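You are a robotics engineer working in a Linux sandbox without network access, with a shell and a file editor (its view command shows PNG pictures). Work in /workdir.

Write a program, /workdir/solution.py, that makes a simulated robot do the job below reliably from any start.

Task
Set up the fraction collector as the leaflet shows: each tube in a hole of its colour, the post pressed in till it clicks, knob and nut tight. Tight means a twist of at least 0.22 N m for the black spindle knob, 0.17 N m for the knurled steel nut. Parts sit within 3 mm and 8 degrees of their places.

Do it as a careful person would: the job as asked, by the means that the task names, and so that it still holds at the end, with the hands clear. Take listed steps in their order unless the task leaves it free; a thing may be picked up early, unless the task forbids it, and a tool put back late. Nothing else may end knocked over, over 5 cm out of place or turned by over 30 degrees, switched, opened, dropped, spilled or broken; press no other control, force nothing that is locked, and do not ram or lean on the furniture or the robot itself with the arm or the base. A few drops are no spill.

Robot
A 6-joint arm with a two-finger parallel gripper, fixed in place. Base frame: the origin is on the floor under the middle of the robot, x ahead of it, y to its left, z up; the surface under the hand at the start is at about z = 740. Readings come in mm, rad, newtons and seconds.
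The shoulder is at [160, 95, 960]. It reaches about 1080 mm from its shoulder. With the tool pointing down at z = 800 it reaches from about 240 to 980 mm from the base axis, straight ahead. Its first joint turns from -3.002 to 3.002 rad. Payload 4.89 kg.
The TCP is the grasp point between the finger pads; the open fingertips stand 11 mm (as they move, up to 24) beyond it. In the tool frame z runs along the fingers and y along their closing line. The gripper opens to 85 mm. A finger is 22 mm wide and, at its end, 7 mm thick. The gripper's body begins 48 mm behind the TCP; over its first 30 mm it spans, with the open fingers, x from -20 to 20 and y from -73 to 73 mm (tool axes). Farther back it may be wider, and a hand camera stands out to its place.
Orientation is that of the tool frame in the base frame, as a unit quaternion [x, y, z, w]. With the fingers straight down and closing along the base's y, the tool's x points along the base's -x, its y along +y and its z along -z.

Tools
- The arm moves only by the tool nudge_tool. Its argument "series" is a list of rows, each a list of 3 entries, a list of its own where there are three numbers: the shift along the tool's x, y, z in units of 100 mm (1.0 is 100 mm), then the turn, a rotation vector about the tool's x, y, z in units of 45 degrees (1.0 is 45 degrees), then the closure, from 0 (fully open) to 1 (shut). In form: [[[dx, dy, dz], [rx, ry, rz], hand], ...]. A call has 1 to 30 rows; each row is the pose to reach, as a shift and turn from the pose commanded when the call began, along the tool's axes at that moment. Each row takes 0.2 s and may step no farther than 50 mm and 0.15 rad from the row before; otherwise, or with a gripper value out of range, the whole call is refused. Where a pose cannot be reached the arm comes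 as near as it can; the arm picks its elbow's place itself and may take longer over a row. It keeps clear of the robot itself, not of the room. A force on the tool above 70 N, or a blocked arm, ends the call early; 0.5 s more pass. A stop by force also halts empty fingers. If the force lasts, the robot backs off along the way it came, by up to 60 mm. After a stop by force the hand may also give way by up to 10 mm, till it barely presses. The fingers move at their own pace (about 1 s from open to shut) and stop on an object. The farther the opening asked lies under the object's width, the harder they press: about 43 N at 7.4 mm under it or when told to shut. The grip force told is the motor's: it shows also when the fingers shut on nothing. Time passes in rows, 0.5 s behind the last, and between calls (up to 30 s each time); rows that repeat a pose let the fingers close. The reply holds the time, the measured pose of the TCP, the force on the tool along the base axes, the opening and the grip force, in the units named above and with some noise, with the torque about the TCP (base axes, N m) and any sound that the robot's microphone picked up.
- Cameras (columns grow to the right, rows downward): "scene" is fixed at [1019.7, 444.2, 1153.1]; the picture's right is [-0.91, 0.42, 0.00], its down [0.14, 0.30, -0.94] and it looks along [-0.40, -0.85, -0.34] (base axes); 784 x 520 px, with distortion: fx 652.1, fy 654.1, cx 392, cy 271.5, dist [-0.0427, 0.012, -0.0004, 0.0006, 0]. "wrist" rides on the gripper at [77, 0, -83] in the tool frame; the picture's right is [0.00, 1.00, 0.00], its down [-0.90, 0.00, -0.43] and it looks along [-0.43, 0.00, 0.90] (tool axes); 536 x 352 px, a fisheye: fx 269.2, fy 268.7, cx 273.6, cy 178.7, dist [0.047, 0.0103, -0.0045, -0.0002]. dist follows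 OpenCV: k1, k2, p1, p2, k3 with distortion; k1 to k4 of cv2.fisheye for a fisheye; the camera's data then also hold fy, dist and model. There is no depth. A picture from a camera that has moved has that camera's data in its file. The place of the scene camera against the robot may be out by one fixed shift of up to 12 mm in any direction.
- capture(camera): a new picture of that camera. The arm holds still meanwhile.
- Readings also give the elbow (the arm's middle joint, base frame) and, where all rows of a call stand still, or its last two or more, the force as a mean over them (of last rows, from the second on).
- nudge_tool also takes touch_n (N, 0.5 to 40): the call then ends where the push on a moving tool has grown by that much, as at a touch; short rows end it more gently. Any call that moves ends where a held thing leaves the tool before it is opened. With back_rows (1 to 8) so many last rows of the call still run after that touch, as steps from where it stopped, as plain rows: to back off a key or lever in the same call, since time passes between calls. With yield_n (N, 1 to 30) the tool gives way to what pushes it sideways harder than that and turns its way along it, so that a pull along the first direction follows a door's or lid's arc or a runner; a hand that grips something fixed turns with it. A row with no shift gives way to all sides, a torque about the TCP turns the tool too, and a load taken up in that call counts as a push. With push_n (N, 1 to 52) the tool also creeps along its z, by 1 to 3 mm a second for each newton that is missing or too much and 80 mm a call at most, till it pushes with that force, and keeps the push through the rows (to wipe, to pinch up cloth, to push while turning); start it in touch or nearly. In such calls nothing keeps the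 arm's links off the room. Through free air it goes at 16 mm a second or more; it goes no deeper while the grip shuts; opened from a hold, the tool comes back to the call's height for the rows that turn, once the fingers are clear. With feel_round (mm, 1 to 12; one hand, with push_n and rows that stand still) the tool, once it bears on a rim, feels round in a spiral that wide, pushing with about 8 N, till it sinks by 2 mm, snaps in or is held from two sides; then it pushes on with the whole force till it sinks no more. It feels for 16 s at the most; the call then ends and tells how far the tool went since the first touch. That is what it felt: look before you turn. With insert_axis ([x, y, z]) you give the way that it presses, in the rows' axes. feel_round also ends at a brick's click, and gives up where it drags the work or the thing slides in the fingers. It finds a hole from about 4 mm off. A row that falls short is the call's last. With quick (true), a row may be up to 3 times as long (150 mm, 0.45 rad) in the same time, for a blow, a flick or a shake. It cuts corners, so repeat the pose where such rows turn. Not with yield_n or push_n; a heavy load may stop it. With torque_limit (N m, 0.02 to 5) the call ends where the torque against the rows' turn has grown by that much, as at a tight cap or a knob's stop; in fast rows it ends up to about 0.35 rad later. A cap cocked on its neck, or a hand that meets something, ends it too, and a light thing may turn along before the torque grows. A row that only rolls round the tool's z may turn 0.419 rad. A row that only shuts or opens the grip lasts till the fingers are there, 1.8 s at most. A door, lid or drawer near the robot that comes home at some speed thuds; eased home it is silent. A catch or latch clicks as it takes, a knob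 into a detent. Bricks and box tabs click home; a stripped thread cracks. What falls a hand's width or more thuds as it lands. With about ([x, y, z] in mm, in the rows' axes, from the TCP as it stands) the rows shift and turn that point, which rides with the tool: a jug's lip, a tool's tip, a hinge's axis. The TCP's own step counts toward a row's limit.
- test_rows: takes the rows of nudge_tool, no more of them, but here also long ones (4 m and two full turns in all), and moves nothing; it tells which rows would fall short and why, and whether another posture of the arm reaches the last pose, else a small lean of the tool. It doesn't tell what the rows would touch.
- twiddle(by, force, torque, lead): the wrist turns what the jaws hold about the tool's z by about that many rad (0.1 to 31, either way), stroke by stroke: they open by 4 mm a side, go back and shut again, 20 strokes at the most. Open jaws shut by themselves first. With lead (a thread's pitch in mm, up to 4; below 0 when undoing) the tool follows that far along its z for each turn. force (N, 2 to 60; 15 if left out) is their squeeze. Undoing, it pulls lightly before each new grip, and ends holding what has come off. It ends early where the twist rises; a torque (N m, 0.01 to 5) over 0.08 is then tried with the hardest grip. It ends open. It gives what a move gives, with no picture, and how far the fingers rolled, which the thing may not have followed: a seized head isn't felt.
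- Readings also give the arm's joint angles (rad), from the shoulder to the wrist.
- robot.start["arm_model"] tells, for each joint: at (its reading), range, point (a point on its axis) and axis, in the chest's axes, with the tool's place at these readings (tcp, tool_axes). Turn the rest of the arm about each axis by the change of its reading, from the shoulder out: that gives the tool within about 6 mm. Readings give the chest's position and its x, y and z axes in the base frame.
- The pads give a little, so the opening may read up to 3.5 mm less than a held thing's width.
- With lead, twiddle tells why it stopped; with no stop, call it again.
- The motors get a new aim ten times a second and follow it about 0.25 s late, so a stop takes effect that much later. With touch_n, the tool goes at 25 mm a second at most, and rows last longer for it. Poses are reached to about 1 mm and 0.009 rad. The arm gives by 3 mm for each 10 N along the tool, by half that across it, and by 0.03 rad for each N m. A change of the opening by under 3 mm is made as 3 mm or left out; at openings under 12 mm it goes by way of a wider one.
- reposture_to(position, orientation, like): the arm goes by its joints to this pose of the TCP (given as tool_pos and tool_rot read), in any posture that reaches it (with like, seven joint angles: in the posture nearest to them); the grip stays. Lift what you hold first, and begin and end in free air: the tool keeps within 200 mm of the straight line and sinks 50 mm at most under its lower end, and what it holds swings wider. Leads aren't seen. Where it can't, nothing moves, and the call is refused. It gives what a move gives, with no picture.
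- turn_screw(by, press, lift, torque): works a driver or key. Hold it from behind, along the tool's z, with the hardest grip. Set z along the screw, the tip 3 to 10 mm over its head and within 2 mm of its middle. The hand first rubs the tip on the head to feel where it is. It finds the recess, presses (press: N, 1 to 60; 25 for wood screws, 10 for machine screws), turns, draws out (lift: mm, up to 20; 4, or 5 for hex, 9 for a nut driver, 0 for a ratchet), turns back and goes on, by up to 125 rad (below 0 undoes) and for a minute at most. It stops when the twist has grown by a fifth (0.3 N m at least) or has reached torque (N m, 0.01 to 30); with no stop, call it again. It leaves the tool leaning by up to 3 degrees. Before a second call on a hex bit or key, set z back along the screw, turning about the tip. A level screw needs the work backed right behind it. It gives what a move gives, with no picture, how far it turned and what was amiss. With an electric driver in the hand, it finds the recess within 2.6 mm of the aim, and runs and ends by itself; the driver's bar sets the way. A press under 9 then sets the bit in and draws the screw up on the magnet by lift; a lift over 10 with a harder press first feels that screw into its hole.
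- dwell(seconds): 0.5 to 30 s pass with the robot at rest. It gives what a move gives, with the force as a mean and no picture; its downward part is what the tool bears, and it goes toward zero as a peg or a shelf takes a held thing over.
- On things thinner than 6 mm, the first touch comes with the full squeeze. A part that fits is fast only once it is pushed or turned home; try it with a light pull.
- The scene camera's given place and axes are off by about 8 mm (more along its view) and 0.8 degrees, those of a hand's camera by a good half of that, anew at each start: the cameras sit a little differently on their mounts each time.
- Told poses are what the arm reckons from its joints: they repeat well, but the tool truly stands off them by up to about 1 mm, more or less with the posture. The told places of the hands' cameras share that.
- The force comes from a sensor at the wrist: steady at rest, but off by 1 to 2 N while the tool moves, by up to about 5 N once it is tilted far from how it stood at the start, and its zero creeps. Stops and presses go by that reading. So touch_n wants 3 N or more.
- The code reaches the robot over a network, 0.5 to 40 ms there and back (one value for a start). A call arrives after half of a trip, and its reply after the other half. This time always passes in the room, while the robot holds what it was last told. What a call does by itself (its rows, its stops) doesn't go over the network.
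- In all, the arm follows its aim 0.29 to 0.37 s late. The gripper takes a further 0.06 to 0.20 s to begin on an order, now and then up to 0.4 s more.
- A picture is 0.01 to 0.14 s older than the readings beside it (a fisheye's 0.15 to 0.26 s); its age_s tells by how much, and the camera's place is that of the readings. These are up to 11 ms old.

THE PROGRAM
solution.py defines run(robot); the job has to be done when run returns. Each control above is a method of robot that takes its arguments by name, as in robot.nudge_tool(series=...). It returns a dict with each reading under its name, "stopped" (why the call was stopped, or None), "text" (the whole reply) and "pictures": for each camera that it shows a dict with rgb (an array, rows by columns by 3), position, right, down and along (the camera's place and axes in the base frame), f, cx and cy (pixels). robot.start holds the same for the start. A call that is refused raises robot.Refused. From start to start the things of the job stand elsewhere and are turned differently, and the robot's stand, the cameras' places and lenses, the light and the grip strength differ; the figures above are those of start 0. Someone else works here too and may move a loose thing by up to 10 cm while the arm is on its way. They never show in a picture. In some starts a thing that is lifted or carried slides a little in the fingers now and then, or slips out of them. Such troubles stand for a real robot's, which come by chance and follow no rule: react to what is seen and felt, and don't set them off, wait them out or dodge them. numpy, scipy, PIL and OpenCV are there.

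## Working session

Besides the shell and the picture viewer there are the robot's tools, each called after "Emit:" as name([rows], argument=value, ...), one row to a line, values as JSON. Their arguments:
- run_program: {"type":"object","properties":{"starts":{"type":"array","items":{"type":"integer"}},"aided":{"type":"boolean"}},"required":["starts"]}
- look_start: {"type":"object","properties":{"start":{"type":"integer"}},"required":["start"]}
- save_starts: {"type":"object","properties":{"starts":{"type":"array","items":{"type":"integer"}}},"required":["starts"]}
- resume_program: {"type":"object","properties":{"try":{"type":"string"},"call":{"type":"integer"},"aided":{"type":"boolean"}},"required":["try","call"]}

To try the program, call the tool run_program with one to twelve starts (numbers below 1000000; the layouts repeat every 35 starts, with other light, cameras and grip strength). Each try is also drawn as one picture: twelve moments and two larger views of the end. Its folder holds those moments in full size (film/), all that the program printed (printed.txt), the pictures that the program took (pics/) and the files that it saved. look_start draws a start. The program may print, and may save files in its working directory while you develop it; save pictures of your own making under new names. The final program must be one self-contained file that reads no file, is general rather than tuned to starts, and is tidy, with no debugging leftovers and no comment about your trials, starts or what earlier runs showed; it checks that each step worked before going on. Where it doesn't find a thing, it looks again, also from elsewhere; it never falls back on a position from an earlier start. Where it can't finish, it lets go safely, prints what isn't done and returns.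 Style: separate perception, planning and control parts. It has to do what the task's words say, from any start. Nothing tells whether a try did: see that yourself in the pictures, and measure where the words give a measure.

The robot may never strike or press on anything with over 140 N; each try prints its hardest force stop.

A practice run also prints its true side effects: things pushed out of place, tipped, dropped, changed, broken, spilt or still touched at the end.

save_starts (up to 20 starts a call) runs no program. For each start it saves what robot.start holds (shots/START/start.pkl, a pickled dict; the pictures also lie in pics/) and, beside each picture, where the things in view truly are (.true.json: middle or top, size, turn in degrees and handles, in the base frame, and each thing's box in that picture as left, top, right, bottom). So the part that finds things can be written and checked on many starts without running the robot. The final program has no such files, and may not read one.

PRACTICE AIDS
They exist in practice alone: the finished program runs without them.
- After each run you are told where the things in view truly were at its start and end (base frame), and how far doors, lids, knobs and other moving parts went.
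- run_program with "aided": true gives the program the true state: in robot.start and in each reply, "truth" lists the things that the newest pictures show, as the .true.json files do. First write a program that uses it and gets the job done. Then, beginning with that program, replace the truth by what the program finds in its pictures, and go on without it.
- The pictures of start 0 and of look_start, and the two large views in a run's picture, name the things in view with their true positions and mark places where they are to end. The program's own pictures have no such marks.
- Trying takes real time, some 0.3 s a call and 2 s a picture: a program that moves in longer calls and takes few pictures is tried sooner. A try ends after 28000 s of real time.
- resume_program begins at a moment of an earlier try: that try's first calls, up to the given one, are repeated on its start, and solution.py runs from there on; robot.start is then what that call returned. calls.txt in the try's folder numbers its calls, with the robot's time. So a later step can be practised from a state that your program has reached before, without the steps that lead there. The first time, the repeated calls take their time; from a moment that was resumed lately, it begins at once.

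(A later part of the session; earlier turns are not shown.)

```bash
cd /workdir; cat src/1_geometry.py src/3_vision.py
```

```text
"""Sets up the fraction collector with the wrist camera and the wrist's force sensor.

Parts: geometry (shapes), perception, planning, control, and the job itself.
Lengths are in mm, angles in rad, forces in N. Poses are 4 x 4 matrices in the base frame.
"""
import copy
from collections import namedtuple
from functools import cached_property, lru_cache
from itertools import islice

import cv2
import numpy as np
from scipy import ndimage
from scipy.spatial import ConvexHull, cKDTree
from scipy.spatial.transform import Rotation

rad = np.radians
UP = np.array([0.0, 0.0, 1.0])
NOMINAL_TABLE = 740.0


class Trouble(Exception):
    """A step did not work."""


# ======================================================================================
# Geometry
# ======================================================================================

def frame(origin=(0, 0, 0), turn=(0, 0, 0)):
    pose = np.eye(4)
    pose[:3, :3] = Rotation.from_rotvec(turn).as_matrix()
    pose[:3, 3] = origin
    return pose


def standing(x, y, z, yaw=0.0):
    return frame((x, y, z), (0, 0, yaw))


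def carry(pose, points):
    return np.asarray(points, float) @ pose[:3, :3].T + pose[:3, 3]


def inverse(pose):
    return np.linalg.inv(pose)


def shifted(pose, shift):
    return frame(shift) @ pose


def turned(pose, turn, about):
    return frame(about, turn) @ frame(-np.asarray(about)) @ pose


def unit(vectors):
    return vectors / (np.linalg.norm(vectors, axis=-1, keepdims=True) + 1e-12)


def wrap(angle):
    return (angle + np.pi) % (2 * np.pi) - np.pi


def yaw_of(pose):
    return np.arctan2(pose[1, 0], pose[0, 0])


def lean_of(pose):
    return np.arccos(np.clip(pose[2, 2], -1, 1))


def angle_between(first, second):
    return Rotation.from_matrix(first[:3, :3].T @ second[:3, :3]).magnitude()


def level(angle):
    """The level unit vector with this bearing."""
    return np.array([np.cos(angle), np.sin(angle), 0.0])


def circle(radius, at=(0, 0), count=12):
    angles = (np.arange(count) + 0.5) * 2 * np.pi / count
    return np.c_[np.cos(angles), np.sin(angles)] * radius + at


def rectangle(x, y):
    return np.array([(x[0], y[0]), (x[1], y[0]), (x[1], y[1]), (x[0], y[1])], float)


def at_height(outline, z):
    return np.c_[outline, np.full(len(outline), float(z))]


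class Shape:
    """Convex pieces, with the edges that a camera sees and points on their skin.

    An edge point is a row of position, tangent and side radius. With a side radius it lies
    on an axis, and stands for the outline of a round wall that far to the side.
    The first pieces may be clear, and hide nothing.
    """

    FACES = 14

    def __init__(self):
        self.planes = np.zeros((0, self.FACES, 4))
        self.clear_pieces = 0
        self.edges = np.zeros((0, 7))
        self.skin = np.zeros((0, 3))
        self.normals = np.zeros((0, 3))
        self.paint = np.zeros(0, int)

    def piece(self, lower, upper, paint=-1, spacing=5.0):
        """Adds the solid between two outlines that have the same number of corners."""
        corners = np.vstack([lower, upper])
        planes = np.unique(ConvexHull(corners).equations.round(5), axis=0)
        self.planes = np.concatenate([self.planes, np.resize(planes, (1, self.FACES, 4))])
        low, high = corners.min(0), corners.max(0)
        axes = [np.linspace(a, b, int((b - a) / spacing) + 2) for a, b in zip(low, high)]
        grid = np.stack(np.meshgrid(*axes), -1).reshape(-1, 3)
        heights = grid @ planes[:, :3].T + planes[:, 3]
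        depth, face = heights.max(1), heights.argmax(1)
        near = (depth > -0.6 * spacing) & (depth < 0.4 * spacing)
        normals = planes[face[near], :3]
        return self.dab(corners, -1).dab(grid[near] - depth[near, None] * normals, paint, normals)

    def dab(self, points, paint, normals=UP):
        self.skin = np.vstack([self.skin, points])
        self.normals = np.vstack([self.normals, np.broadcast_to(normals, np.shape(points))])
        self.paint = np.r_[self.paint, np.full(len(points), paint)]
        return self

    def block(self, x, y, z, paint=-1, spacing=5.0):
        outline = rectangle(x, y)
        return self.piece(at_height(outline, z[0]), at_height(outline, z[1]), paint, spacing)

    def drum(self, radius, z, paint=-1, at=(0, 0), walls=True):
        """Adds a cylinder, or with two radii a cone."""
        radii = np.broadcast_to(radius, 2)
        ends = [at_height(circle(r, at), height) for r, height in zip(radii, z)]
        self.piece(*ends, paint)
        if walls:
            count = int(np.clip((z[1] - z[0]) / 3.0, 2, 8))
            for share in (np.arange(count) + 1) / (count + 1):
                r, height = np.interp(share, (0, 1), radii), np.interp(share, (0, 1), z)
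                self._add([(*at, height, 0, 0, 1, side * r) for side in (-1, 1)])
        return self

    def rim(self, radius, z, at=(0, 0), arc=(0, 2 * np.pi)):
        count = int(np.clip(radius * 1.8, 10, 40) * (arc[1] - arc[0]) / (2 * np.pi)) + 1
        for angle in arc[0] + (np.arange(count) + 0.5) / count * (arc[1] - arc[0]):
            point = level(angle) * radius + (*at, z)
            self._add([(*point, *level(angle + np.pi / 2), 0)])
        return self

    def line(self, start, end):
        start, end = np.array(start, float), np.array(end, float)
        count = int(np.clip(np.linalg.norm(end - start) / 3.5, 3, 14))
        for share in (np.arange(count) + 1) / (count + 1):
            self._add([(*(start + share * (end - start)), *unit(end - start), 0)])
        return self

    def border(self, outline, z):
        corners = at_height(outline, z)
        for start, end in zip(corners, np.roll(corners, -1, 0)):
            self.line(start, end)
        return self

    def uprights(self, outline, z):
        for corner in outline:
            self.line((*corner, z[0]), (*corner, z[1]))
        return self

    def _add(self, rows):
        self.edges = np.vstack([self.edges, rows])


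class Body:
    """A shape at a pose."""

    def __init__(self, shape, pose, part=None):
        self.shape, self.pose, self.part = shape, pose, part
        low, high = shape.skin.min(0), shape.skin.max(0)
        self.centre, self.radius = (low + high) / 2, np.linalg.norm(high - low) / 2

    @property
    def origin(self):
        return self.pose[:3, 3]

    @property
    def middle(self):
        return carry(self.pose, self.centre)

    @property
    def spot(self):
        return carry(self.pose, self.part.spot)

    @property
    def skin(self):
        return carry(self.pose, self.shape.skin)

    def at(self, pose):
        return Body(self.shape, pose, self.part)

    def distance(self, points):
        """How far points lie outside the body (too little near its corners)."""
        local = carry(inverse(self.pose), points)
        planes = self.shape.planes
        heights = local @ planes[..., :3].reshape(-1, 3).T + planes[..., 3].ravel()
        return heights.reshape(len(local), len(planes), -1).max(2).min(1)

    def hides(self, eye, points, grow=-0.6):
        """Which points are hidden from the eye by the body, grown by so much."""
        hidden = np.zeros(len(points), bool)
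        rays = points - eye
        share = np.clip(rays @ (self.middle - eye) / (rays * rays).sum(1), 0, 1)
        near = np.linalg.norm(eye + share[:, None] * rays - self.middle, axis=1) < self.radius + 3
        if near.any():
            planes = self.shape.planes[self.shape.clear_pieces:]
            start = planes[..., :3] @ carry(inverse(self.pose), eye) + planes[..., 3] - grow
            rate = rays[near] @ self.pose[:3, :3] @ planes[..., :3].reshape(-1, 3).T
            rate = rate.reshape(-1, *start.shape) + 1e-9
            crossing = -start / rate
            enters = np.where(rate < 0, crossing, 0).max(2)
            leaves = np.where(rate > 0, crossing, 1).min(2)
            hidden[near] = (np.maximum(enters, 0) < np.minimum(leaves, 1)).any(1)
        return hidden


def fingertip(opening):
    """How far the fingertips stand beyond the TCP."""
    return np.sqrt(57.0 ** 2 - (opening / 2 - 5.2) ** 2) - 32.5


@lru_cache(None)
def fingers_shape(opening):
    shape, gap, tip = Shape(), opening / 2, fingertip(opening)
    for side in (-1, 1):
        for x, y, z in ((11, (gap, gap + 7.5), (tip - 38, tip)),
                        (11, (gap + 7, gap + 14), (tip - 45, tip - 7)),
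                        (19, (gap + 1, gap + 34), (tip - 62, tip - 38)),
                        (19, (min(gap, 20), 68 + opening / 8), (-100, tip - 58))):
            shape.block((-x, x), np.sort(side * np.array(y)), z, spacing=30)
    return shape.block((-21, 21), (-45, 45), (-107, -48), spacing=30)


@lru_cache(None)
def housing_shape():
    shape = Shape()
    shape.block((-57, -20), (-19, 19), (-130, -88), spacing=30)
    shape.block((64, 104), (-22, 22), (-125, -84), spacing=30)
    shape.block((20, 80), (-12, 12), (-140, -100), spacing=30)
    shape.block((-38, 38), (-38, 38), (-190, -95), spacing=30)
    return shape.block((-50, 50), (-50, 50), (-300, -190), spacing=60)


def hand_bodies(tool, opening):
    return [Body(fingers_shape(round(opening)), tool), Body(housing_shape(), tool)]


def tool_pose(position, heading, tilt=0.0):
    """The hand with a level closing line. Its camera looks along the heading, and a positive
    tilt swings the fingers that way."""
    return frame(position, (0, 0, heading)) @ frame(turn=(0, np.pi - tilt, 0))


def heading_of(tool):
    return np.arctan2(-tool[0, 1], tool[1, 1])


def tilt_of(tool):
    return np.arctan2(tool[:3, 2] @ level(heading_of(tool)), -tool[2, 2])


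# ======================================================================================
# Perception: pictures
# ======================================================================================

class Camera:
    """What is learnt about the wrist camera: how it sits on its mount, and its colour cast."""

    def __init__(self):
        self.mount = np.zeros(6)
        self.cast = np.zeros(2)


class View:
    """A picture of the wrist camera, with the hand as it stood."""

    def __init__(self, picture, tool, opening, camera):
        self.picture, self.tool, self.camera = picture, tool, camera
        self.fingers, self.load = hand_bodies(tool, opening)[0], None
        self.image = cv2.GaussianBlur(picture["rgb"].astype(np.float32), (0, 0), 0.6)
        self.size = np.array(self.image.shape[1::-1])
        self.told_eye = np.array(picture["position"], float)
        self.told_axes = Rotation.from_matrix([picture[k] for k in ("right", "down", "along")])
        self.focal = np.array([picture["f"], picture["fy"]])
        self.centre = np.array([picture["cx"], picture["cy"]])
        self._flows, self._placed = {}, (None, None)

    @property
    def eye(self):
        return self._placement()[0]

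    @property
    def axes(self):
        return self._placement()[1]

    def _placement(self):
        mount = self.camera.mount
        if self._placed[0] is not mount:
            eye = self.told_eye + mount[:3] @ self.told_axes.as_matrix()
            self._placed = mount, (eye, (Rotation.from_rotvec(mount[3:]) * self.told_axes).as_matrix())
        return self._placed[1]

    def imagined_from(self, tool, opening, load=None):
        """This view's geometry with the hand elsewhere, to tell what would be seen there."""
        move, view = tool @ inverse(self.tool), copy.copy(self)
        view.tool, view.fingers, view.load = tool, hand_bodies(tool, opening)[0], load
        view.told_eye = carry(move, self.told_eye)
        view.told_axes = self.told_axes * Rotation.from_matrix(move[:3, :3]).inv()
        view._placed = (None, None)
        return view

    def project(self, points):
        local = (points - self.eye) @ self.axes.T
        aside = np.hypot(local[..., 0], local[..., 1]) + 1e-9
        angle = np.minimum(np.arctan2(aside, local[..., 2]), 1.5)
        bent = angle * np.polyval([*self.picture["dist"][::-1], 1], angle * angle)
        return local[..., :2] * (bent / aside)[..., None] * self.focal + self.centre

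    def rays(self, pixels):
        lens = np.array([[self.focal[0], 0, self.centre[0]], [0, self.focal[1], self.centre[1]], [0, 0, 1]])
        flat = cv2.fisheye.undistortPoints(np.array(pixels, float).reshape(-1, 1, 2), lens,
                                           np.array(self.picture["dist"], float))
        return unit(np.c_[flat[:, 0], np.ones(len(flat))] @ self.axes)

    def aside(self, point, shift):
        """The part of a shift at this point that lies across the line of sight."""
        return np.linalg.norm(np.cross(shift, unit(point - self.eye)))

    def inside(self, pixels, margin=4):
        return np.all((pixels > margin) & (pixels < self.size - 1 - margin), axis=-1)

    @cached_property
    def hand_mask(self):
        columns, rows = np.meshgrid(*(np.arange(1.5, n, 4) for n in self.size))
        ends = self.eye + 400 * self.rays(np.c_[columns.ravel(), rows.ravel()])
        mask = self.fingers.hides(self.eye, ends, 0).reshape(rows.shape).astype(np.uint8)
        return cv2.resize(mask, self.size, interpolation=cv2.INTER_NEAREST) > 0

    @property
    def chroma(self):
        logs = np.log(cv2.GaussianBlur(self.image, (0, 0), 0.6) + 4)
        return logs[..., [0, 2]] - logs[..., 1:2]

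    def colour_cast(self):
        """The chroma of neutral grey, judged from the dark fingers."""
        dark = self.hand_mask & (self.image.max(2) < np.percentile(self.image.max(2)[self.hand_mask], 40))
        return np.median(self.chroma[dark], axis=0) - (0.03, -0.07)

    @cached_property
    def colours(self):
        """The colour class of each pixel."""
        red, blue = np.moveaxis(self.chroma - self.camera.cast, 2, 0)
        hue, strength = np.degrees(np.arctan2(blue, red)) % 360, np.hypot(red, blue)
        colours = np.full(hue.shape, PLAIN, np.uint8)
        for colour, middle, width, least in (
                (BARE, 215, 32, 0.06), (GREEN, 215, 25, 0.37), (SLATE, 135, 35, 0.12),
                (BLUE, 130, 25, 0.42), (PURPLE, 58, 28, 0.15), (RED, 0, 20, 0.17),
                (ORANGE, 309, 27, 0.33), (YELLOW, 269, 14, 0.3)):
            colours[(np.abs((hue - middle + 180) % 360 - 180) < width) & (strength > least)] = colour
        colours[self.hand_mask] = UNSEEN
        return colours

    def colours_at(self, points):
        pixels = self.project(points)
        column, row = np.moveaxis(np.clip(pixels + 0.5, 0, self.size - 1).astype(int), -1, 0)
        return np.where(self.inside(pixels, 1), self.colours[row, column], UNSEEN)

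    def flow(self, blur):
        """Edge directions as doubled angles, with a length of about 1 on a clear edge."""
        if blur not in self._flows:
            logs = np.log(self.image + 25)
            dx, dy = (cv2.Sobel(logs, cv2.CV_32F, *order) / 8 for order in ((1, 0), (0, 1)))
            energy = (dx * dx + dy * dy).sum(2)
            flow = np.dstack([(dx * dx - dy * dy).sum(2), 2 * (dx * dy).sum(2)])
            flow /= (cv2.GaussianBlur(energy, (0, 0), 1.2) + 0.003)[..., None]
            self._flows[blur] = cv2.GaussianBlur(flow, (0, 0), blur) * np.hypot(1, blur / 1.3) * 0.7
        return self._flows[blur]

    @cached_property
    def detail(self):
        """How dense the edges are round each pixel."""
        return cv2.GaussianBlur(np.linalg.norm(self.flow(0.5), axis=2), (0, 0), 2.0) * ~self.hand_mask

    def sample(self, field, pixels):
        return cv2.remap(field, pixels.astype(np.float32), None, cv2.INTER_LINEAR)

    def visible(self, body, points, others):
        seen = self.inside(self.project(points))
        for other, grow in [(body, -0.6), (self.fingers, 1.0), (self.load, 1.0)] + [(other, 0.5) for other in others]:
            if other and seen.any():
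                seen[seen] = ~other.hides(self.eye, points[seen], grow)
        return seen

    def outline(self, body, others):
        """The body's edge points that can be seen, with their normals in the picture."""
        edges = body.shape.edges
        points, tangents = carry(body.pose, edges[:, :3]), edges[:, 3:6] @ body.pose[:3, :3].T
        sideways = np.cross(tangents, unit(self.eye - points))
        points = points + edges[:, 6:] * unit(sideways)
        seen = self.visible(body, points, others) & (np.linalg.norm(sideways, axis=1) > 0.2)
        points, tangents = points[seen], tangents[seen]
        along = unit(self.project(points + 0.1 * tangents) - self.project(points))
        return points, along[:, ::-1] * (1, -1)

    def share_shown(self, body, others):
        """The share of the body's edges on the camera's side that are in the picture and not hidden."""
        points = carry(body.pose, body.shape.edges[:, :3])
        points = points[~body.hides(self.eye, points)]
        return self.visible(body, points, others).mean()

    def nearest_edges(self, pixels, normals, reach):
        """How far along its normal each point lies from an edge, and how clear that edge is."""
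        steps = np.arange(-reach - 1, reach + 1.01, 0.25)
        line = pixels[:, None] + steps[None, :, None] * normals[:, None]
        profile = np.log(self.sample(self.image, line) + 25)
        slope, steps = np.linalg.norm(profile[:, 4:] - profile[:, :-4], axis=2), steps[3:-3]
        before, middle, after = slope[:, :-2], slope[:, 1:-1], slope[:, 2:]
        merit = middle * ((middle >= before) & (middle > after)) * np.exp(-0.5 * (steps / reach) ** 2)
        best = np.arange(len(pixels)), merit.argmax(1)
        bend = np.minimum(before[best] - 2 * middle[best] + after[best], -1e-6)
        offsets = steps[best[1]] + np.clip(0.125 * (before[best] - after[best]) / bend, -0.25, 0.25)
        return offsets, np.clip((merit[best] - 0.04) / 0.12, 0, 1)


# ======================================================================================
# Perception: fitting a body to pictures
# ======================================================================================

def nearby(body, bodies, span=330):
    return [other for other in bodies if other is not body
            and np.linalg.norm(other.middle - body.middle) < span + other.radius]


def showing(body, views, others):
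    """The views that show the body, nearest first."""
    shown = [view for view in views if len(view.outline(body, others)[0]) > 0.12 * len(body.shape.edges)]
    return sorted(shown, key=lambda view: np.linalg.norm(view.eye - body.middle))


def best_of(candidates):
    return max(candidates, key=lambda item: item[0], default=(0.0, None))


def agreement(body, views, others, shifts=np.zeros((1, 3)), blur=0.5):
    """How well edges and colours agree with the body at each shift, about 1 at best."""
    edge_sum, colour_sum, edge_count, colour_count = 0, 0, 0, 0
    shape = body.shape
    facing_up = shape.normals @ body.pose[2, :3] > 0.45
    painted = np.flatnonzero((shape.paint > PLAIN) | (shape.paint == PLAIN) & facing_up)
    painted = painted[::len(painted) // 100 + 1]
    skin = carry(body.pose, shape.skin[painted])
    for view in views:
        points, normals = view.outline(body, others)
        if len(points) < 5:
            continue
        weight = 1 / np.linalg.norm(view.eye - body.middle) ** 2 * 300 ** 2
        flow = view.sample(view.flow(blur), view.project(points + shifts[:, None]))
        doubled = np.c_[normals[:, 0] ** 2 - normals[:, 1] ** 2, 2 * normals[:, 0] * normals[:, 1]]
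        edge_sum += weight * np.minimum((flow * doubled).sum(2), 1).sum(1)
        edge_count += weight * len(points)
        seen = view.visible(body, skin, others)
        found, paint = view.colours_at(skin[seen] + shifts[:, None]), shape.paint[painted][seen]
        right, dull = (found == paint).sum(1), ((found == SLATE) & (paint == BLUE)).sum(1)
        colour_sum += weight * (right + np.minimum(dull, 2 * right))
        colour_count += weight * seen.sum()
    edges = edge_sum / (edge_count + 0.05 * len(shape.edges)) + np.zeros(len(shifts))
    return edges, colour_sum / (colour_count + 1e-6) + np.zeros(len(shifts))


def merit(body, views, others, shifts=np.zeros((1, 3)), blur=0.5):
    edges, colours = agreement(body, views, others, shifts, blur)
    return edges * (0.3 + 0.7 * np.minimum(colours / 0.4, 1)) + 0.05 * colours


def scan(body, poses, views, others, span, step, axes=np.eye(3)[:2]):
    """The poses, each at its best shift along two axes, best first."""
    ticks = np.arange(-round(span / step), round(span / step) + 1) * step
    shifts = np.stack(np.meshgrid(ticks, ticks), -1).reshape(-1, 2) @ axes
    distance = min(np.linalg.norm(view.eye - body.middle) for view in views)
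    blur = 1.0 if step * 270 / distance < 2.6 else 2.0
    found = []
    for pose in poses:
        merits = merit(body.at(pose), views, others, shifts, blur)
        found.append((merits.max(), shifted(pose, shifts[merits.argmax()])))
    return [pose for _, pose in sorted(found, key=lambda item: -item[0])]


def edge_equations(body, view, others, reach):
    """For each edge point: its place, its pixel error, that error's gradient, and a weight."""
    points, normals = view.outline(body, others)
    if len(points) == 0:
        return points, np.zeros(0), points, np.zeros(0)
    pixels = view.project(points)
    errors, weights = view.nearest_edges(pixels, normals, reach)
    moved = view.project(points[:, None] + 0.1 * np.eye(3)) - pixels[:, None]
    return points, errors, (moved * normals[:, None]).sum(2) / 0.1, weights


def robust_solve(matrix, errors, weights, prior, spread, reach):
    """Least squares that discounts outliers, for a step with the given prior and spread."""
    scale = max(0.3, reach / 4)
    step = np.zeros(matrix.shape[1])
    for round_ in range(6):
        soft = scale * (3 if round_ < 2 else 1)
        share = weights / (1 + ((errors - matrix @ step) / soft) ** 2)
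        normal = (matrix.T * share) @ matrix + np.diag(1 / spread ** 2)
        step = np.linalg.solve(normal, (matrix.T * share) @ errors + prior / spread ** 2)
    return step


def refine(body, views, others, spread, axes=np.eye(3), reaches=(3, 2.5, 2, 1.5, 1.5), about=None):
    """The body moved onto its edges. The spread tells how far it may shift along the axes
    and turn about them."""
    total = np.zeros(6)
    about = body.middle if about is None else about
    for reach in reaches:
        rows = [edge_equations(body, view, others, reach) for view in views]
        points, errors, slopes, weights = (np.concatenate(column) for column in zip(*rows))
        matrix = np.c_[slopes @ axes, np.cross(points - about, slopes) @ axes]
        step = robust_solve(matrix, errors, weights, -total, np.array(spread, float), reach)
        total += step
        body = body.at(shifted(turned(body.pose, axes @ step[3:], about), axes @ step[:3]))
        about = about + axes @ step[:3]
    return body


def calibrate(camera, body, height, views, others, reaches):
    """Fits the camera's mount together with the place of a level body that lies at about
    this height. Returns the body."""
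    spread = np.array([50, 50, 0.5, 0.5, 8, 8, 8, 0.012, 0.012, 0.012])
    for reach in reaches:
        rows = []
        for view in views:
            points, errors, slopes, weights = edge_equations(body, view, others, reach)
            rows.append((np.c_[slopes, np.cross(points - body.origin, slopes)[:, 2], -slopes @ view.axes.T,
                               np.cross(points - view.eye, slopes) @ view.axes.T], errors, weights))
        prior = np.r_[0, 0, height - body.origin[2], 0, -camera.mount]
        step = robust_solve(*(np.concatenate(column) for column in zip(*rows)), prior, spread, reach)
        body = body.at(shifted(turned(body.pose, step[3] * UP, body.origin), step[:3]))
        camera.mount = camera.mount + step[4:]
    return body
```

```bash
cd /workdir; cat src/dev_hook.py dv.py sv.py lg.sh sm.py; ls runs | tail -12; ls runs/024_start71 | head -30
```

```text
# ---- development only
import time, pickle, traceback
_log=open('log.txt','w');_n=[0]
np.set_printoptions(precision=1,suppress=True,linewidth=220)
def L(*a): print(*a,file=_log,flush=True)
def _ps(P): return '%.1f,%.1f,%.1f'%(P[0,3],P[1,3],P[2,3]-740)
def _tl(T): return _ps(T)+' h%.0f t%.1f'%(np.degrees(heading_of(T)),np.degrees(tilt_of(T)))
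def _b(b): return 'None' if b is None else '%s(%s y%.1f%s)'%(b.part.name,_ps(b.pose),np.degrees(yaw_of(b.pose)),'' if lean_of(b.pose)<.02 else ' l%.0f'%np.degrees(lean_of(b.pose)))
_STD=('mean force','t','tool_pos','tool_rot','ft_force','wrist_torque','grip_width','grip_force','joint angles','elbow',"joints allow a turn about the tool's z of",'chest position','chest axes')
def _extra(r): return [x for x in r['text'].split('\n') if x.split(':')[0] not in _STD and x.strip()]
_PARTS={p.name:p for p in [DRIVE,SPINDLE,POST_SOCKET,LEAFLET,DISC,*LOOSE_PARTS]}
def _wrap(cls,name,after=None,before=None):
    f=getattr(cls,name)
    def g(self,*a,**k):
        if before: before(self,*a,**k)
        t=time.process_time();r=f(self,*a,**k)
        if after: after(self,r,time.process_time()-t,*a,**k)
        return r
    setattr(cls,name,g)
class _Rob:
    def __init__(s,r): s.r=r;s.start=r.start;s.Refused=r.Refused;s.n=0
    def __getattr__(s,name):
        def f(**k):
            s.n+=1;r=getattr(s.r,name)(**k)
            if name!='capture':
                T=frame(r['tool_pos'],Rotation.from_quat(r['tool_rot']).as_rotvec());o={a:b for a,b in k.items() if a not in('series','insert_axis')}
                L('  .%d t%.0f %s n%d %s F%s Tz%.2f w%.1f/%.0f'%(s.n,r['t'],o or '',len(k.get('series',[])),_tl(T),np.array(r.get('mean force',r['ft_force'])),r['wrist_torque'][2],r['grip_width'],r['grip_force']),*_extra(r))
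            return r
        return f
def _look(self,v,dt,*a,**k):
    _n[0]+=1;v.n=_n[0];p=dict(v.picture);ok,j=cv2.imencode('.png',p['rgb']);p['rgb']=j
    pickle.dump(dict(picture=p,tool=v.tool,w=self.arm.reading['grip_width'],mount=self.scene.camera.mount,cast=self.scene.camera.cast,table=self.scene.table,
        bodies=[(b.part.name,b.pose,b in self.scene.mounted) for b in self.scene.bodies],part=self.arm.part and self.arm.part.name,hold=self.arm.hold,hold0=_h[0]),open('v%03d.pkl'%_n[0],'wb'))
    L(' view',_n[0],_tl(v.tool))
_h=[None]
_wrap(Job,'look',_look,before=lambda s,*a,**k:_h.__setitem__(0,s.arm.first_hold))
_wrap(Job,'carry_out',before=lambda s,st:L('== STEP',st.part.name,'call',s.robot.n))
_wrap(Job,'survey',lambda s,r,dt:L('survey %.0fs table %.1f mount'%(dt,s.scene.table),s.scene.camera.mount*[1,1,1,1e3,1e3,1e3],*map(_b,s.scene.bodies)))
_wrap(Scene,'search',lambda s,r,dt,p,v,*a,**k:L(' search',p.name,_b(r[1]),'%.2f'%r[0] if r[1] else '','%.0fs'%dt))
_wrap(Scene,'confirm',lambda s,r,dt,b,v,*a,**k:L(' confirm',[getattr(x,'n',0) for x in v],'%.2f'%r[0],_b(r[1]),'d',r[1].origin-b.origin))
_wrap(Scene,'held',lambda s,r,dt,b,v:L(' held %.2f'%r[0],'d',(r[1].origin-b.origin)@v.tool[:3,:3],'a%.1f'%np.degrees(angle_between(r[1].pose,b.pose))))
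_wrap(Planner,'grasp',lambda s,r,dt,b,g,h:L(' grasp',_b(b),_tl(r.tool),'o%.0f'%r.opening,r.lean,'slack %.1f %.1fs'%(r.slack,dt)))
_wrap(Job,'insert',lambda s,r,dt,st,g,seat:L(' inserted',r,'err',s.arm.load.middle-s.arm.load.at(g.pose).middle,'aside %.1f'%s.view.aside(s.arm.load.middle,s.arm.load.middle-s.arm.load.at(g.pose).middle)),before=lambda s,st,g,seat:L(' insert seat',_tl(seat)))
_wrap(Scene,'first_sight',lambda s,r,dt,*a:L(' first_sight',r,s.camera.mount*[1,1,1,1e3,1e3,1e3]))
_wrap(Arm,'twist',lambda s,r,dt,t:L(' borne %.2f'%r))
_wrap(Job,'set_down',before=lambda s,l:L(' set_down',l))
_init=Trouble.__init__
def _tr(self,*a): L('!! TROUBLE',*a);_init(self,*a)
Trouble.__init__=_tr
def _attempt(self,action,*a):
    try: action(*a)
    except Exception as e:
        print(f"Trouble: {e}.")
        if not isinstance(e,Trouble): L('!! CRASH',traceback.format_exc())
        return False
    return True
Job.attempt=_attempt
def run(robot):
    try: Job(_Rob(robot)).run()
    except Exception: L(traceback.format_exc());print('CRASH',traceback.format_exc()[-100:])
import glob,time,sys,pickle,os,re
_src=''.join(open(f).read() for f in sorted(glob.glob('/workdir/src/[0-9]*.py')))
open('/tmp/sol_dev.py','w').write(_src);sys.path.insert(0,'/tmp')
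from sol_dev import *
from tools import *
from lay import truth
np.set_printoptions(precision=3,suppress=True,linewidth=200)
def mkview(p,cam):
    T=p.get('tool')
    if T is None:
        A=np.array([p['right'],p['down'],p['along']]);R=A.T@np.array([[0,1,0],[-0.9024,0,-0.431],[-0.431,0,0.9024]])
        T=frame(p['position']-R@[77.5,0,-83],Rotation.from_matrix(R).as_rotvec())
    return View(p,T,p.get('w',85),cam)
def crop(v,bodies,others=(),size=300,half=None,at=None,dots=True):
    uv=v.project(bodies[0].skin if at is None else np.array([at]));c=(uv.min(0)+uv.max(0))/2;h=half or (uv.max(0)-uv.min(0)).max()/2*1.15+6;s=size/2/h
    M=np.array([[-s,0,size/2+s*c[0]],[0,-s,size/2+s*c[1]]])
    im=cv2.warpAffine(v.picture['rgb'][:,:,::-1],M,(size,size),flags=cv2.INTER_CUBIC)
    for b in bodies if dots else []:
        P,_=v.outline(b,[o for o in list(others)+list(bodies) if o is not b])
        for q in v.project(P)@M[:,:2].T+M[:,2]: cv2.circle(im,(int(q[0]*8),int(q[1]*8)),7,(255,0,255) if len(b.shape.paint) and b.shape.paint.max() in(RED,ORANGE) else (0,0,255),-1,cv2.LINE_AA,3)
    return im
PAL=np.array([(128,128,128),(200,230,200),(0,0,255),(0,128,255),(0,255,255),(0,160,0),(255,0,0),(255,0,170),(200,150,110),(0,0,0)],np.uint8)
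PARTS={p.name:p for p in [DRIVE,SPINDLE,POST_SOCKET,LEAFLET,DISC,*LOOSE_PARTS]}
def rundir(r): return sorted(glob.glob(f'/workdir/runs/{r}*'))[0]
def lv(run,n,sc=None):
    d=pickle.load(open(f'{rundir(run)}/v{n:03d}.pkl','rb'));p=d['picture'];p['rgb']=cv2.imdecode(p['rgb'],1)
    if sc is None:
        sc=Scene();sc.camera.mount=d['mount'];sc.camera.cast=d['cast'];sc.table=d['table']
        for nm,pose,m in d['bodies']:
            b=Body(PARTS[nm].shape,pose,PARTS[nm]);sc.bodies.append(b)
            if m: sc.mounted.append(b)
    v=View(p,d['tool'],d['w'],sc.camera);v.n=n
    v.held=Body(PARTS[d['part']].shape,d['tool']@d['hold'],PARTS[d['part']]) if d['part'] else None
    return v,sc
def full(v,bodies=(),s=1):
    im=cv2.resize(v.picture['rgb'][::-1,::-1,::-1],None,fx=s,fy=s,interpolation=cv2.INTER_CUBIC)
    for b in bodies:
        P,_=v.outline(b,[o for o in bodies if o is not b])
        for q in (v.size-.5-v.project(P))*s-.5: cv2.circle(im,(int(q[0]*8),int(q[1]*8)),5,(0,255,255) if b.part and RED in b.part.colours else (0,0,255),-1,cv2.LINE_AA,3)
    return im
def planner_at(run,n):
    v,sc=lv(run,n);s=int(rundir(run).split('start')[1])%35
    V=[lv(run,k,sc)[0] for k in range(1,11)];sc.map=TableMap(sc.the(DRIVE).middle,V,sc.table)
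    for b in lv(run,11)[1].bodies+sc.bodies: sc.map.explain(b)
    pl=Planner(Kinematics(pickle.load(open(f'/workdir/shots/{s}/start.pkl','rb'))),sc);pl.fixtures=sc.map.obstacles(sc.the(LEAFLET));return v,sc,pl
def topmap(run,n,at=None,span=330,s=1.4):
    v,sc,pl=planner_at(run,n);at=pl.scene.the(DRIVE).middle if at is None else np.array(at,float)
    V=[lv(run,k,sc)[0] for k in range(1,11)];g=Grid(at,span,1/s);ims=[]
    for u in V:
        px=u.project(g.cells+sc.table*UP);im=u.sample(u.image,px);im[(u.colours_at(g.cells+sc.table*UP)==UNSEEN)]=np.nan;ims.append(im)
    im=np.nan_to_num(np.nanmedian(ims,0)).astype(np.uint8)[:,:,::-1].copy();im2=im.copy()
    q=lambda p:tuple(((p[:2]-at[:2]+g.span)*s).astype(int))
    for p in pl.fixtures: cv2.circle(im2,q(p),1,(0,0,255) if p[2]<sc.table+40 else (255,0,255),-1)
    for b in sc.bodies:
        for p in b.skin[::3]: cv2.circle(im2,q(p),0,(0,255,255),-1)
    return np.hstack([im[::-1],im2[::-1]])
# sv.py run n n n : held crops with and without overlay
from dv import *
ims=[]
for n in map(int,sys.argv[2:]):
    v,sc=lv(sys.argv[1],n)
    if v.held: ims+=[crop(v,[v.held],size=250,dots=False),crop(v,[v.held],size=250)]
    else:
        at=carry(v.tool,(0,0,50));ims+=[crop(v,sc.bodies,size=250,half=90,at=at,dots=False),crop(v,sc.bodies,size=250,half=90,at=at)]
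sheet(ims,4)
#!/bin/bash
# lg.sh run from to  (line regex)
sed -n "/$2/,/$3/p" runs/$1/log.txt | sed -E "s/ Tz-?0.0[0-9]//; s/: the force on the tool changed.*/ TOUCH/; s/the tool went since the first touch/went/; s/stopped in row [0-9]+: it sank and bears.*/SANK/; s/\{'touch_n': ([0-9.]+)\}/T\1/; s/\{'push_n': ([0-9.]+), 'feel_round': [0-9.]+\}/FEEL/; s/\{'by.*\}/TW/; s/ +/ /g; s/ t[0-9]+ / /" | cut -c1-${W:-200}
# summary of runs: sm.py 017
import sys,glob,re
for d in sorted(sum([glob.glob(f'/workdir/runs/{a}*') for a in sys.argv[1:]],[])):
    out=[];step='survey';view=0;lowc=[];feel=[];last=''
    for l in open(d+'/log.txt'):
        l=l.strip()
        if l.startswith('== STEP'): step=l[8:].split(' call')[0].replace(' tube','').replace('drip ','').replace('drop ','')
        if l.startswith('view'): view=int(l.split()[1])
        if l.startswith('!!'): out.append(f'{step}@{view}: {l[11:]}')
        if l.startswith('Traceback'): out.append('CRASH')
        if l.startswith('search'):
            m=re.search(r'\) ([\d.]+) \d+s',l)
            if step!='survey' or not m or float(m[1])<.33 or ' l' in l: out.append(f'{step}@{view}: '+re.sub(r'search .*? (\S+( \S+)?\(|None)',r'search \1',l,count=1)[:70] if m else f'{step}@{view}: '+l)
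        if l.startswith('held'):
            m=re.match(r'held ([\d.]+) d \[(.*)\] a([\d.]+)',l);dd=[float(x) for x in m[2].split()]
            if float(m[1])<.35 or max(map(abs,dd))>2.9 or float(m[3])>4.5: out.append(f'{step}@{view+1}: {l}')
        if l.startswith('confirm') and 'l180' not in l:
            m=re.search(r'\] (-?[\d.]+) ',l)
            if float(m[1])<.4: lowc.append(f"{l.split('] ')[1].split('(')[0]}@{view}")
        if l.startswith('inserted') and ('False' in l or float(l.split()[-1])>2.5 and step not in ('knob','nut')) or l.startswith('set_down'): out.append(f'{step}@{view}: {l}')
        if l.startswith('grasp'):
            m=re.search(r'(\S+) slack (-?[\d.]+)',l)
            if float(m[2])<2: out.append(f'{step}@{view}: slack {m[2]}')
        if 'feel_round' in l: feel.append(step)
        if l.startswith('.'):
            last=l.split()[1]
            x=re.sub(r'^.*? w[\d.]+/-?\d+ ?','',l)
            if x and not re.match(r'stopped in row \d+: the force on the tool changed|the tool went|fingers rolled: [\d.]+ strokes: \d+( stopped: the twist at the wrist rose.*)?$|heard: snap$',x): out.append(f'{step}@{view}{l.split()[0]}: {x[:110]}')
    print('##',d.split('/')[-1],last,'views',view,'feel:',','.join(feel),'| low:',', '.join(lowc))
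    for o in out[:int(__import__('os').environ.get('N',25))]: print('  ',o)
    if len(out)>25: print('   ...',len(out))
023_start65
023_start67
023_start68
023_start69
024_start100
024_start70
024_start71
024_start73
024_start77
024_start79
024_start88
024_start96
calls.txt
film
film.png
log.txt
pics
printed.txt
solution.py
v001.pkl
v002.pkl
v003.pkl
v004.pkl
v005.pkl
v006.pkl
v007.pkl
v008.pkl
v009.pkl
v010.pkl
v011.pkl
v012.pkl
v013.pkl
v014.pkl
v015.pkl
v016.pkl
v017.pkl
v018.pkl
v019.pkl
v020.pkl
v021.pkl
v022.pkl
v023.pkl
```

```bash
cd /workdir; grep -n "STEP nut" runs/024_start71/log.txt; W=170 ./lg.sh 024_start71 "STEP nut" "xxxx" | head -70; cat runs/024_start71/printed.txt
```

```text
497:== STEP nut call 324
== STEP nut call 324
 grasp nut(584.4,303.7,-1.1 y-0.0) 584.4,303.7,30.0 h15 t0.0 o37 None slack 8.4 0.6s
 .325 n24 687.8,234.5,76.5 h30 t0.3 F[ 0.8 0.6 -0.1] w37.5/0
 view 100 687.8,234.5,76.5 h30 t0.3
 .327 n13 584.7,304.5,59.5 h15 t-0.3 F[0.5 0.3 0.2] w37.5/0
 view 101 584.7,304.5,59.5 h15 t-0.3
 confirm [100, 101] 0.70 nut(584.5,303.7,0.1 y-0.0) d [0.1 0. 1.2]
 confirm [100, 101] 0.30 nut(584.3,304.1,16.0 y-180.0 l180) d [-0.1 0.4 -0.9]
 grasp nut(584.5,303.7,0.1 y-0.0) 584.5,303.7,31.2 h15 t0.0 o37 None slack 8.4 0.5s
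 .329 n3 584.4,303.6,61.7 h15 t-0.3 F[ 0.2 -0. -0.2] w37.5/0
 .330 T5 n10 584.4,303.3,31.4 h15 t-0.3 F[0.1 0.6 0.1] w37.5/0
 .331 n3 584.4,303.2,31.5 h15 t0.1 F[0.1 0.7 0.6] w24.8/19
 .332 T14 n6 584.6,303.1,80.7 h15 t0.1 F[ 0.1 0.2 -0.8] w24.8/20
 .333 n16 661.8,410.6,197.0 h58 t-11.0 F[0. 0.3 0.1] w15.5/0 stopped in row 11: the held thing left the tool; the commanded pose is now the measured one
!! TROUBLE the nut slipped out of the fingers
 grasp nut(658.8,405.5,-1.1 y0.0) 658.8,405.5,30.0 h154 t0.0 o37 None slack -3.1 13.1s
 .334 n23 574.8,296.0,60.4 h174 t-15.8 F[-0.4 -0.5 0.4] w37.5/0
 view 102 574.8,296.0,60.4 h174 t-15.8
 .336 n14 659.1,406.0,59.8 h154 t0.1 F[ 0.4 0.6 -0.1] w37.5/0
 view 103 659.1,406.0,59.8 h154 t0.1
 confirm [102, 103] 0.23 nut(651.3,411.7,-0.2 y0.0) d [-7.5 6.1 0.9]
 confirm [102, 103] 0.12 nut(656.3,409.5,17.4 y-180.0 l180) d [-2.5 4. 0.5]
 search nut nut(689.2,373.6,1.1 y-0.0) 0.50 0s
 confirm [103] 0.52 nut(689.4,373.6,2.1 y-0.0) d [0.3 0. 1.1]
 grasp nut(689.4,373.6,2.1 y-0.0) 689.4,373.6,33.2 h-44 t0.0 o37 None slack -2.5 9.7s
 .338 n30 682.4,267.0,179.5 h-9 t0.1 F[-0.2 0.4 0.1] w37.5/0
 .339 n8 683.5,249.4,81.1 h-30 t0.1 F[ 0.4 0.4 -0.2] w37.5/0
 view 104 683.5,249.4,81.1 h-30 t0.1
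 .341 n13 689.1,373.7,63.4 h-44 t-0.2 F[ 0.5 -0. 0. ] w37.5/0
 view 105 689.1,373.7,63.4 h-44 t-0.2
 confirm [104, 105] 0.16 nut(689.5,373.8,2.7 y-0.0) d [0.1 0.2 0.6]
 confirm [104, 105] 0.10 nut(693.1,370.9,21.8 y-180.0 l180) d [ 3.6 -2.7 1.7]
 search nut nut(653.7,410.8,0.4 y0.0) 0.60 0s
 confirm [105] 0.66 nut(653.2,410.8,2.0 y0.0) d [-0.4 0. 1.6]
 grasp nut(653.2,410.8,2.0 y0.0) 653.2,410.8,33.1 h-40 t0.0 o37 None slack -3.4 13.9s
 .343 n12 612.7,291.5,80.7 h-45 t0.1 F[ 0.5 0.1 -0.1] w37.5/0
 view 106 612.7,291.5,80.7 h-45 t0.1
 .345 n12 653.1,410.7,63.7 h-40 t-0.1 F[0.4 0.4 0.1] w37.5/0
 view 107 653.1,410.7,63.7 h-40 t-0.1
 confirm [106, 107] 0.15 nut(653.3,411.0,2.5 y0.0) d [0. 0.2 0.4]
 confirm [106, 107] 0.11 nut(657.3,407.7,20.7 y180.0 l180) d [ 4.1 -3.1 0.6]
 search nut None 1s
 .347 n9 622.9,444.2,213.4 h-45 t0.2 F[0.2 0.2 0. ] w37.5/0
 view 108 622.9,444.2,213.4 h-45 t0.2
 .349 n9 555.0,247.8,171.1 h-45 t-0.2 F[ 0.4 0.4 -0.1] w37.5/0
 view 109 555.0,247.8,171.1 h-45 t-0.2
 .351 n9 755.6,309.3,203.6 h-45 t-15.8 F[1. 1. 0.1] w37.5/0
 view 110 755.6,309.3,203.6 h-45 t-15.8
 search nut nut(689.7,373.2,1.3 y0.0) 0.40 4s
 grasp nut(689.7,373.2,1.3 y0.0) 689.7,373.2,32.4 h-44 t0.0 o37 None slack -2.5 9.1s
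 .353 n10 640.9,257.2,80.7 h-50 t-0.0 F[0.8 0.2 0. ] w37.5/0
 view 111 640.9,257.2,80.7 h-50 t-0.0
 .355 n12 689.4,373.2,62.6 h-44 t-0.3 F[0.6 0.3 0.1] w37.5/0
 view 112 689.4,373.2,62.6 h-44 t-0.3
 confirm [111, 112] 0.16 nut(689.9,373.7,2.5 y0.0) d [0.3 0.5 1.2]
 confirm [111, 112] 0.09 nut(694.4,370.5,20.1 y180.0 l180) d [ 4.7 -2.7 0.8]
 search nut nut(653.9,410.5,0.7 y0.0) 0.42 0s
 confirm [112] 0.67 nut(653.4,410.7,2.3 y0.0) d [-0.4 0.2 1.6]
 grasp nut(653.4,410.7,2.3 y0.0) 653.4,410.7,33.4 h-40 t0.0 o37 None slack -3.5 13.8s
!! TROUBLE the nut was not seen twice in one place
 grasp nut(653.4,410.7,2.3 y0.0) 653.4,410.7,33.4 h-40 t0.0 o37 None slack -3.5 13.5s
 .357 n12 613.0,291.4,81.5 h-45 t0.0 F[ 0.4 0.5 -0.1] w37.5/0
 view 113 613.0,291.4,81.5 h-45 t0.0
 .359 n12 654.1,411.0,62.7 h-41 t0.3 F[0.4 0.5 0.2] w37.5/0
 view 114 654.1,411.0,62.7 h-41 t0.3
 confirm [113, 114] 0.15 nut(653.2,410.9,2.6 y-0.0) d [-0.3 0.2 0.3]
 confirm [113, 114] 0.10 nut(656.7,408.0,21.6 y-180.0 l180) d [ 3.3 -2.6 1.3]
 search nut None 1s
 .361 n9 623.7,444.1,213.8 h-45 t-0.1 F[0.4 0.3 0. ] w37.5/0
 view 115 623.7,444.1,213.8 h-45 t-0.1
Trouble: the nut slipped out of the fingers.
Trouble: the nut was not seen twice in one place.
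Trouble: the nut was not seen twice in one place.
Trouble: the nut was not found.
Trouble: the hand met something on its way.
Trouble: the nut could not be fitted.
Not done: nut, drop counter, drip cup
```

View /workdir/runs/024_start71/film.png

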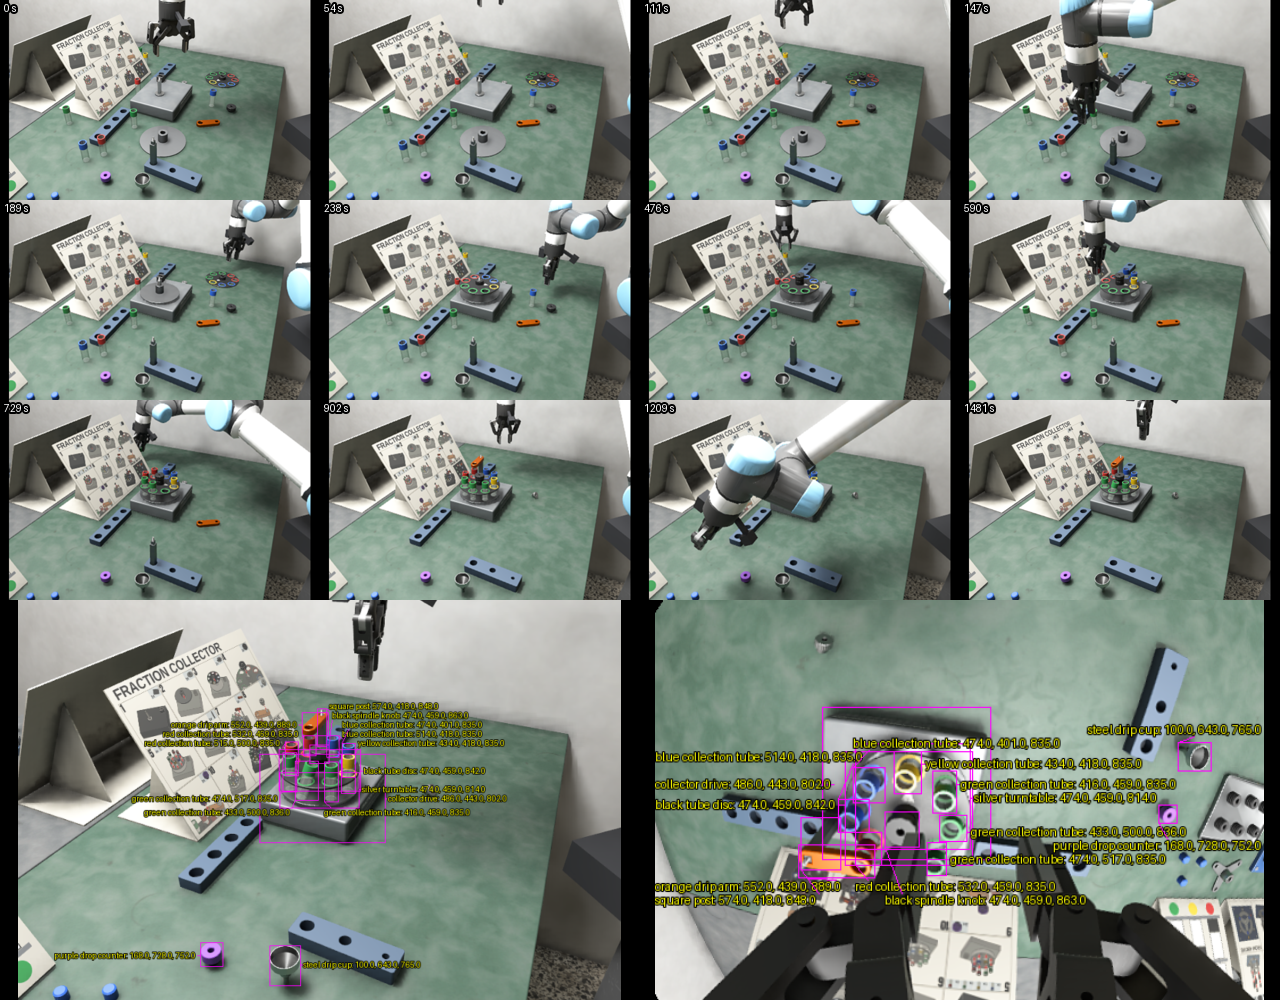

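```bash
cd /workdir; W=130 ./lg.sh 024_start71 "view 115 " "xxxx" | grep -v "^ \.[0-9]* n" | grep -v "l180) d" | head -120
```

```text
 view 115 623.7,444.1,213.8 h-45 t-0.1
 view 116 555.9,246.7,171.2 h-45 t-0.1
 view 117 756.6,310.4,203.3 h-45 t-16.0
 search nut nut(689.5,373.3,1.0 y0.0) 0.35 3s
 grasp nut(689.5,373.3,1.0 y0.0) 689.5,373.3,32.1 h-44 t0.0 o37 None slack -2.5 9.2s
 view 118 640.8,256.2,80.6 h-49 t0.3
 view 119 689.7,373.8,62.1 h-45 t-0.1
 confirm [118, 119] 0.15 nut(689.8,373.8,2.3 y0.0) d [0.3 0.5 1.3]
 search nut None 0s
 view 120 661.3,408.8,212.4 h-49 t0.1
 view 121 579.5,217.0,170.1 h-49 t-0.2
 view 122 785.3,265.9,203.1 h-49 t-15.9
 search nut nut(726.1,336.1,1.5 y-0.0) 0.37 3s
 grasp nut(726.1,336.1,1.5 y-0.0) 726.1,336.1,32.6 h117 t0.0 o37 None slack -2.9 8.2s
 view 123 597.8,310.9,80.4 h127 t0.3
 view 124 725.9,336.4,62.6 h117 t-0.4
 confirm [123, 124] 0.33 nut(726.2,336.9,2.7 y-0.0) d [0.1 0.8 1.2]
 search nut nut(763.1,300.5,-0.8 y0.0) 0.46 0s
 confirm [124] 0.47 nut(763.0,300.4,-0.4 y0.0) d [-0. -0.1 0.3]
 grasp nut(763.0,300.4,-0.4 y0.0) 763.0,300.4,30.6 h-52 t0.0 o37 None slack -2.9 5.5s
 view 125 892.6,318.8,78.9 h-57 t-0.0
 view 126 763.1,301.2,60.9 h-52 t0.1
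 confirm [125, 126] 0.09 nut(763.9,298.0,-1.1 y-0.0) d [ 0.9 -2.4 -0.7]
 search nut nut(726.4,336.3,1.2 y0.0) 0.67 0s
 confirm [126] 0.68 nut(726.3,336.4,2.0 y0.0) d [-0.1 0.1 0.9]
 grasp nut(726.3,336.4,2.0 y0.0) 726.3,336.4,33.1 h-48 t0.0 o32 None slack -2.7 6.4s
!! TROUBLE the nut was not seen twice in one place
 grasp nut(726.3,336.4,2.0 y0.0) 726.3,336.4,33.1 h-48 t0.0 o32 None slack -2.7 6.6s
 view 127 669.7,223.1,80.7 h-53 t0.1
 view 128 726.2,336.7,62.8 h-48 t-0.2
 confirm [127, 128] 0.15 nut(726.2,336.8,2.7 y0.0) d [-0.1 0.4 0.7]
 search nut nut(690.0,373.5,0.9 y0.0) 0.45 0s
 confirm [128] 0.67 nut(689.9,373.6,1.6 y0.0) d [-0.1 0.1 0.7]
 grasp nut(689.9,373.6,1.6 y0.0) 689.9,373.6,32.7 h-44 t0.0 o37 None slack -2.8 8.7s
 view 129 641.5,256.7,80.7 h-49 t0.3
 view 130 689.8,373.2,63.0 h-45 t-0.1
 confirm [129, 130] 0.16 nut(689.7,373.8,2.6 y0.0) d [-0.3 0.2 1. ]
 search nut None 1s
 view 131 662.7,410.0,212.9 h-49 t-0.1
 view 132 581.1,217.5,169.9 h-49 t-0.1
 view 133 785.1,266.0,204.6 h-50 t-15.9
 search nut nut(718.4,454.0,13.2 y44.5 l98) 0.39 4s
 grasp nut(718.4,454.0,13.2 y44.5 l98) 700.5,436.3,24.6 h45 t43.0 o32 0.0 slack -0.6 0.8s
 view 134 807.0,387.4,97.8 h55 t34.0
 view 135 700.3,436.6,65.1 h45 t43.1
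 confirm [134, 135] 0.15 nut(713.9,451.4,16.3 y44.6 l108) d [-4.5 -2.6 3. ]
 search nut None 1s
 view 136 620.4,325.1,149.9 h54 t34.0
 view 137 831.1,298.5,166.4 h54 t34.2
 view 138 562.0,573.1,165.8 h35 t33.9
 search nut None 3s
 view 139 227.8,687.6,329.5 h16 t0.1
 view 140 399.5,621.7,328.5 h81 t0.1
 view 141 549.9,511.6,328.9 h-63 t0.1
 view 142 688.3,324.0,329.4 h2 t0.0
 view 143 615.5,439.0,329.2 h148 t-0.1
 view 144 723.8,245.2,328.4 h20 t0.1
 search nut None 2s
 view 145 460.3,156.0,329.0 h21 t-0.1
 view 146 356.9,311.2,329.0 h46 t0.3
 view 147 198.1,407.2,329.4 h71 t-0.1
 search nut None 2s
 view 148 570.9,231.5,329.8 h-46 t0.2
 view 149 446.4,404.6,328.5 h-154 t-0.1
 view 150 239.3,529.6,329.5 h-169 t0.3
 view 151 95.9,557.8,328.9 h117 t-0.3
 search nut nut(82.7,957.0,-0.9 y-0.0) 0.31 4s
 grasp nut(82.7,957.0,-0.9 y-0.0) 91.1,951.9,30.7 h149 t28.0 o32 0.0 slack -0.8 3.4s
 view 152 187.0,803.7,163.8 h49 t33.7
 view 153 90.9,951.8,61.0 h149 t28.0
 confirm [152, 153] 0.22 nut(85.0,955.0,-1.8 y0.0) d [ 2.3 -2. -0.9]
 search nut None 1s
 view 154 170.4,898.5,186.5 h148 t18.0
 view 155 39.6,856.8,317.6 h69 t17.8
 view 156 188.8,798.8,167.0 h49 t34.0
 search nut None 3s
 view 157 227.0,687.2,328.6 h16 t-0.1
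 view 158 399.7,621.1,328.8 h81 t-0.0
 view 159 549.7,512.7,329.3 h-63 t-0.1
 view 160 689.0,324.4,329.3 h2 t-0.0
 view 161 615.3,438.7,329.0 h148 t-0.1
 view 162 724.2,245.5,328.0 h21 t-0.3
 search nut None 3s
 view 163 460.7,156.6,326.9 h21 t0.3
 view 164 357.1,311.2,329.7 h46 t0.1
 view 165 197.6,406.6,329.3 h71 t-0.2
 search nut None 2s
 view 166 570.8,230.5,328.7 h-46 t-0.2
 view 167 446.6,404.4,328.6 h-154 t0.1
 view 168 239.2,529.7,329.3 h-169 t-0.0
 view 169 96.1,558.8,328.6 h116 t-0.4
 search nut None 5s
 view 170 474.1,337.7,221.7 h86 t17.9
 view 171 591.5,452.0,222.1 h-174 t18.1
 view 172 534.6,543.4,232.9 h-114 t33.9
 view 173 450.9,471.8,246.0 h-34 t0.1
 search nut None 5s
 search nut None 2s
 search nut None 5s
!! TROUBLE the nut was not found
 grasp nut(82.7,957.0,-0.9 y-0.0) 91.1,951.9,30.7 h149 t28.0 o32 0.0 slack -0.8 3.6s
 view 174 188.5,802.5,165.3 h49 t34.0
 view 175 91.0,952.1,61.0 h149 t27.9
 confirm [174, 175] 0.21 nut(85.2,955.3,-1.4 y0.0) d [ 2.5 -1.8 -0.5]
 search nut None 1s
 view 176 171.0,899.8,186.6 h148 t18.4
 view 177 39.0,856.0,316.8 h69 t18.0
 view 178 189.2,798.4,167.4 h49 t33.9
 search nut None 2s
 view 179 227.1,687.3,328.8 h16 t0.1
 view 180 400.2,621.6,328.7 h81 t-0.1
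 view 181 548.9,512.2,329.9 h-64 t0.1
 view 182 688.3,324.0,328.9 h2 t0.1
 view 183 615.3,438.0,328.4 h148 t-0.3
 view 184 723.9,245.5,328.5 h20 t-0.2
 search nut None 2s
 view 185 460.1,156.4,327.8 h21 t0.1
 view 186 357.8,311.0,329.1 h46 t-0.0
 view 187 197.2,406.1,330.0 h72 t-0.1
 search nut None 3s
```

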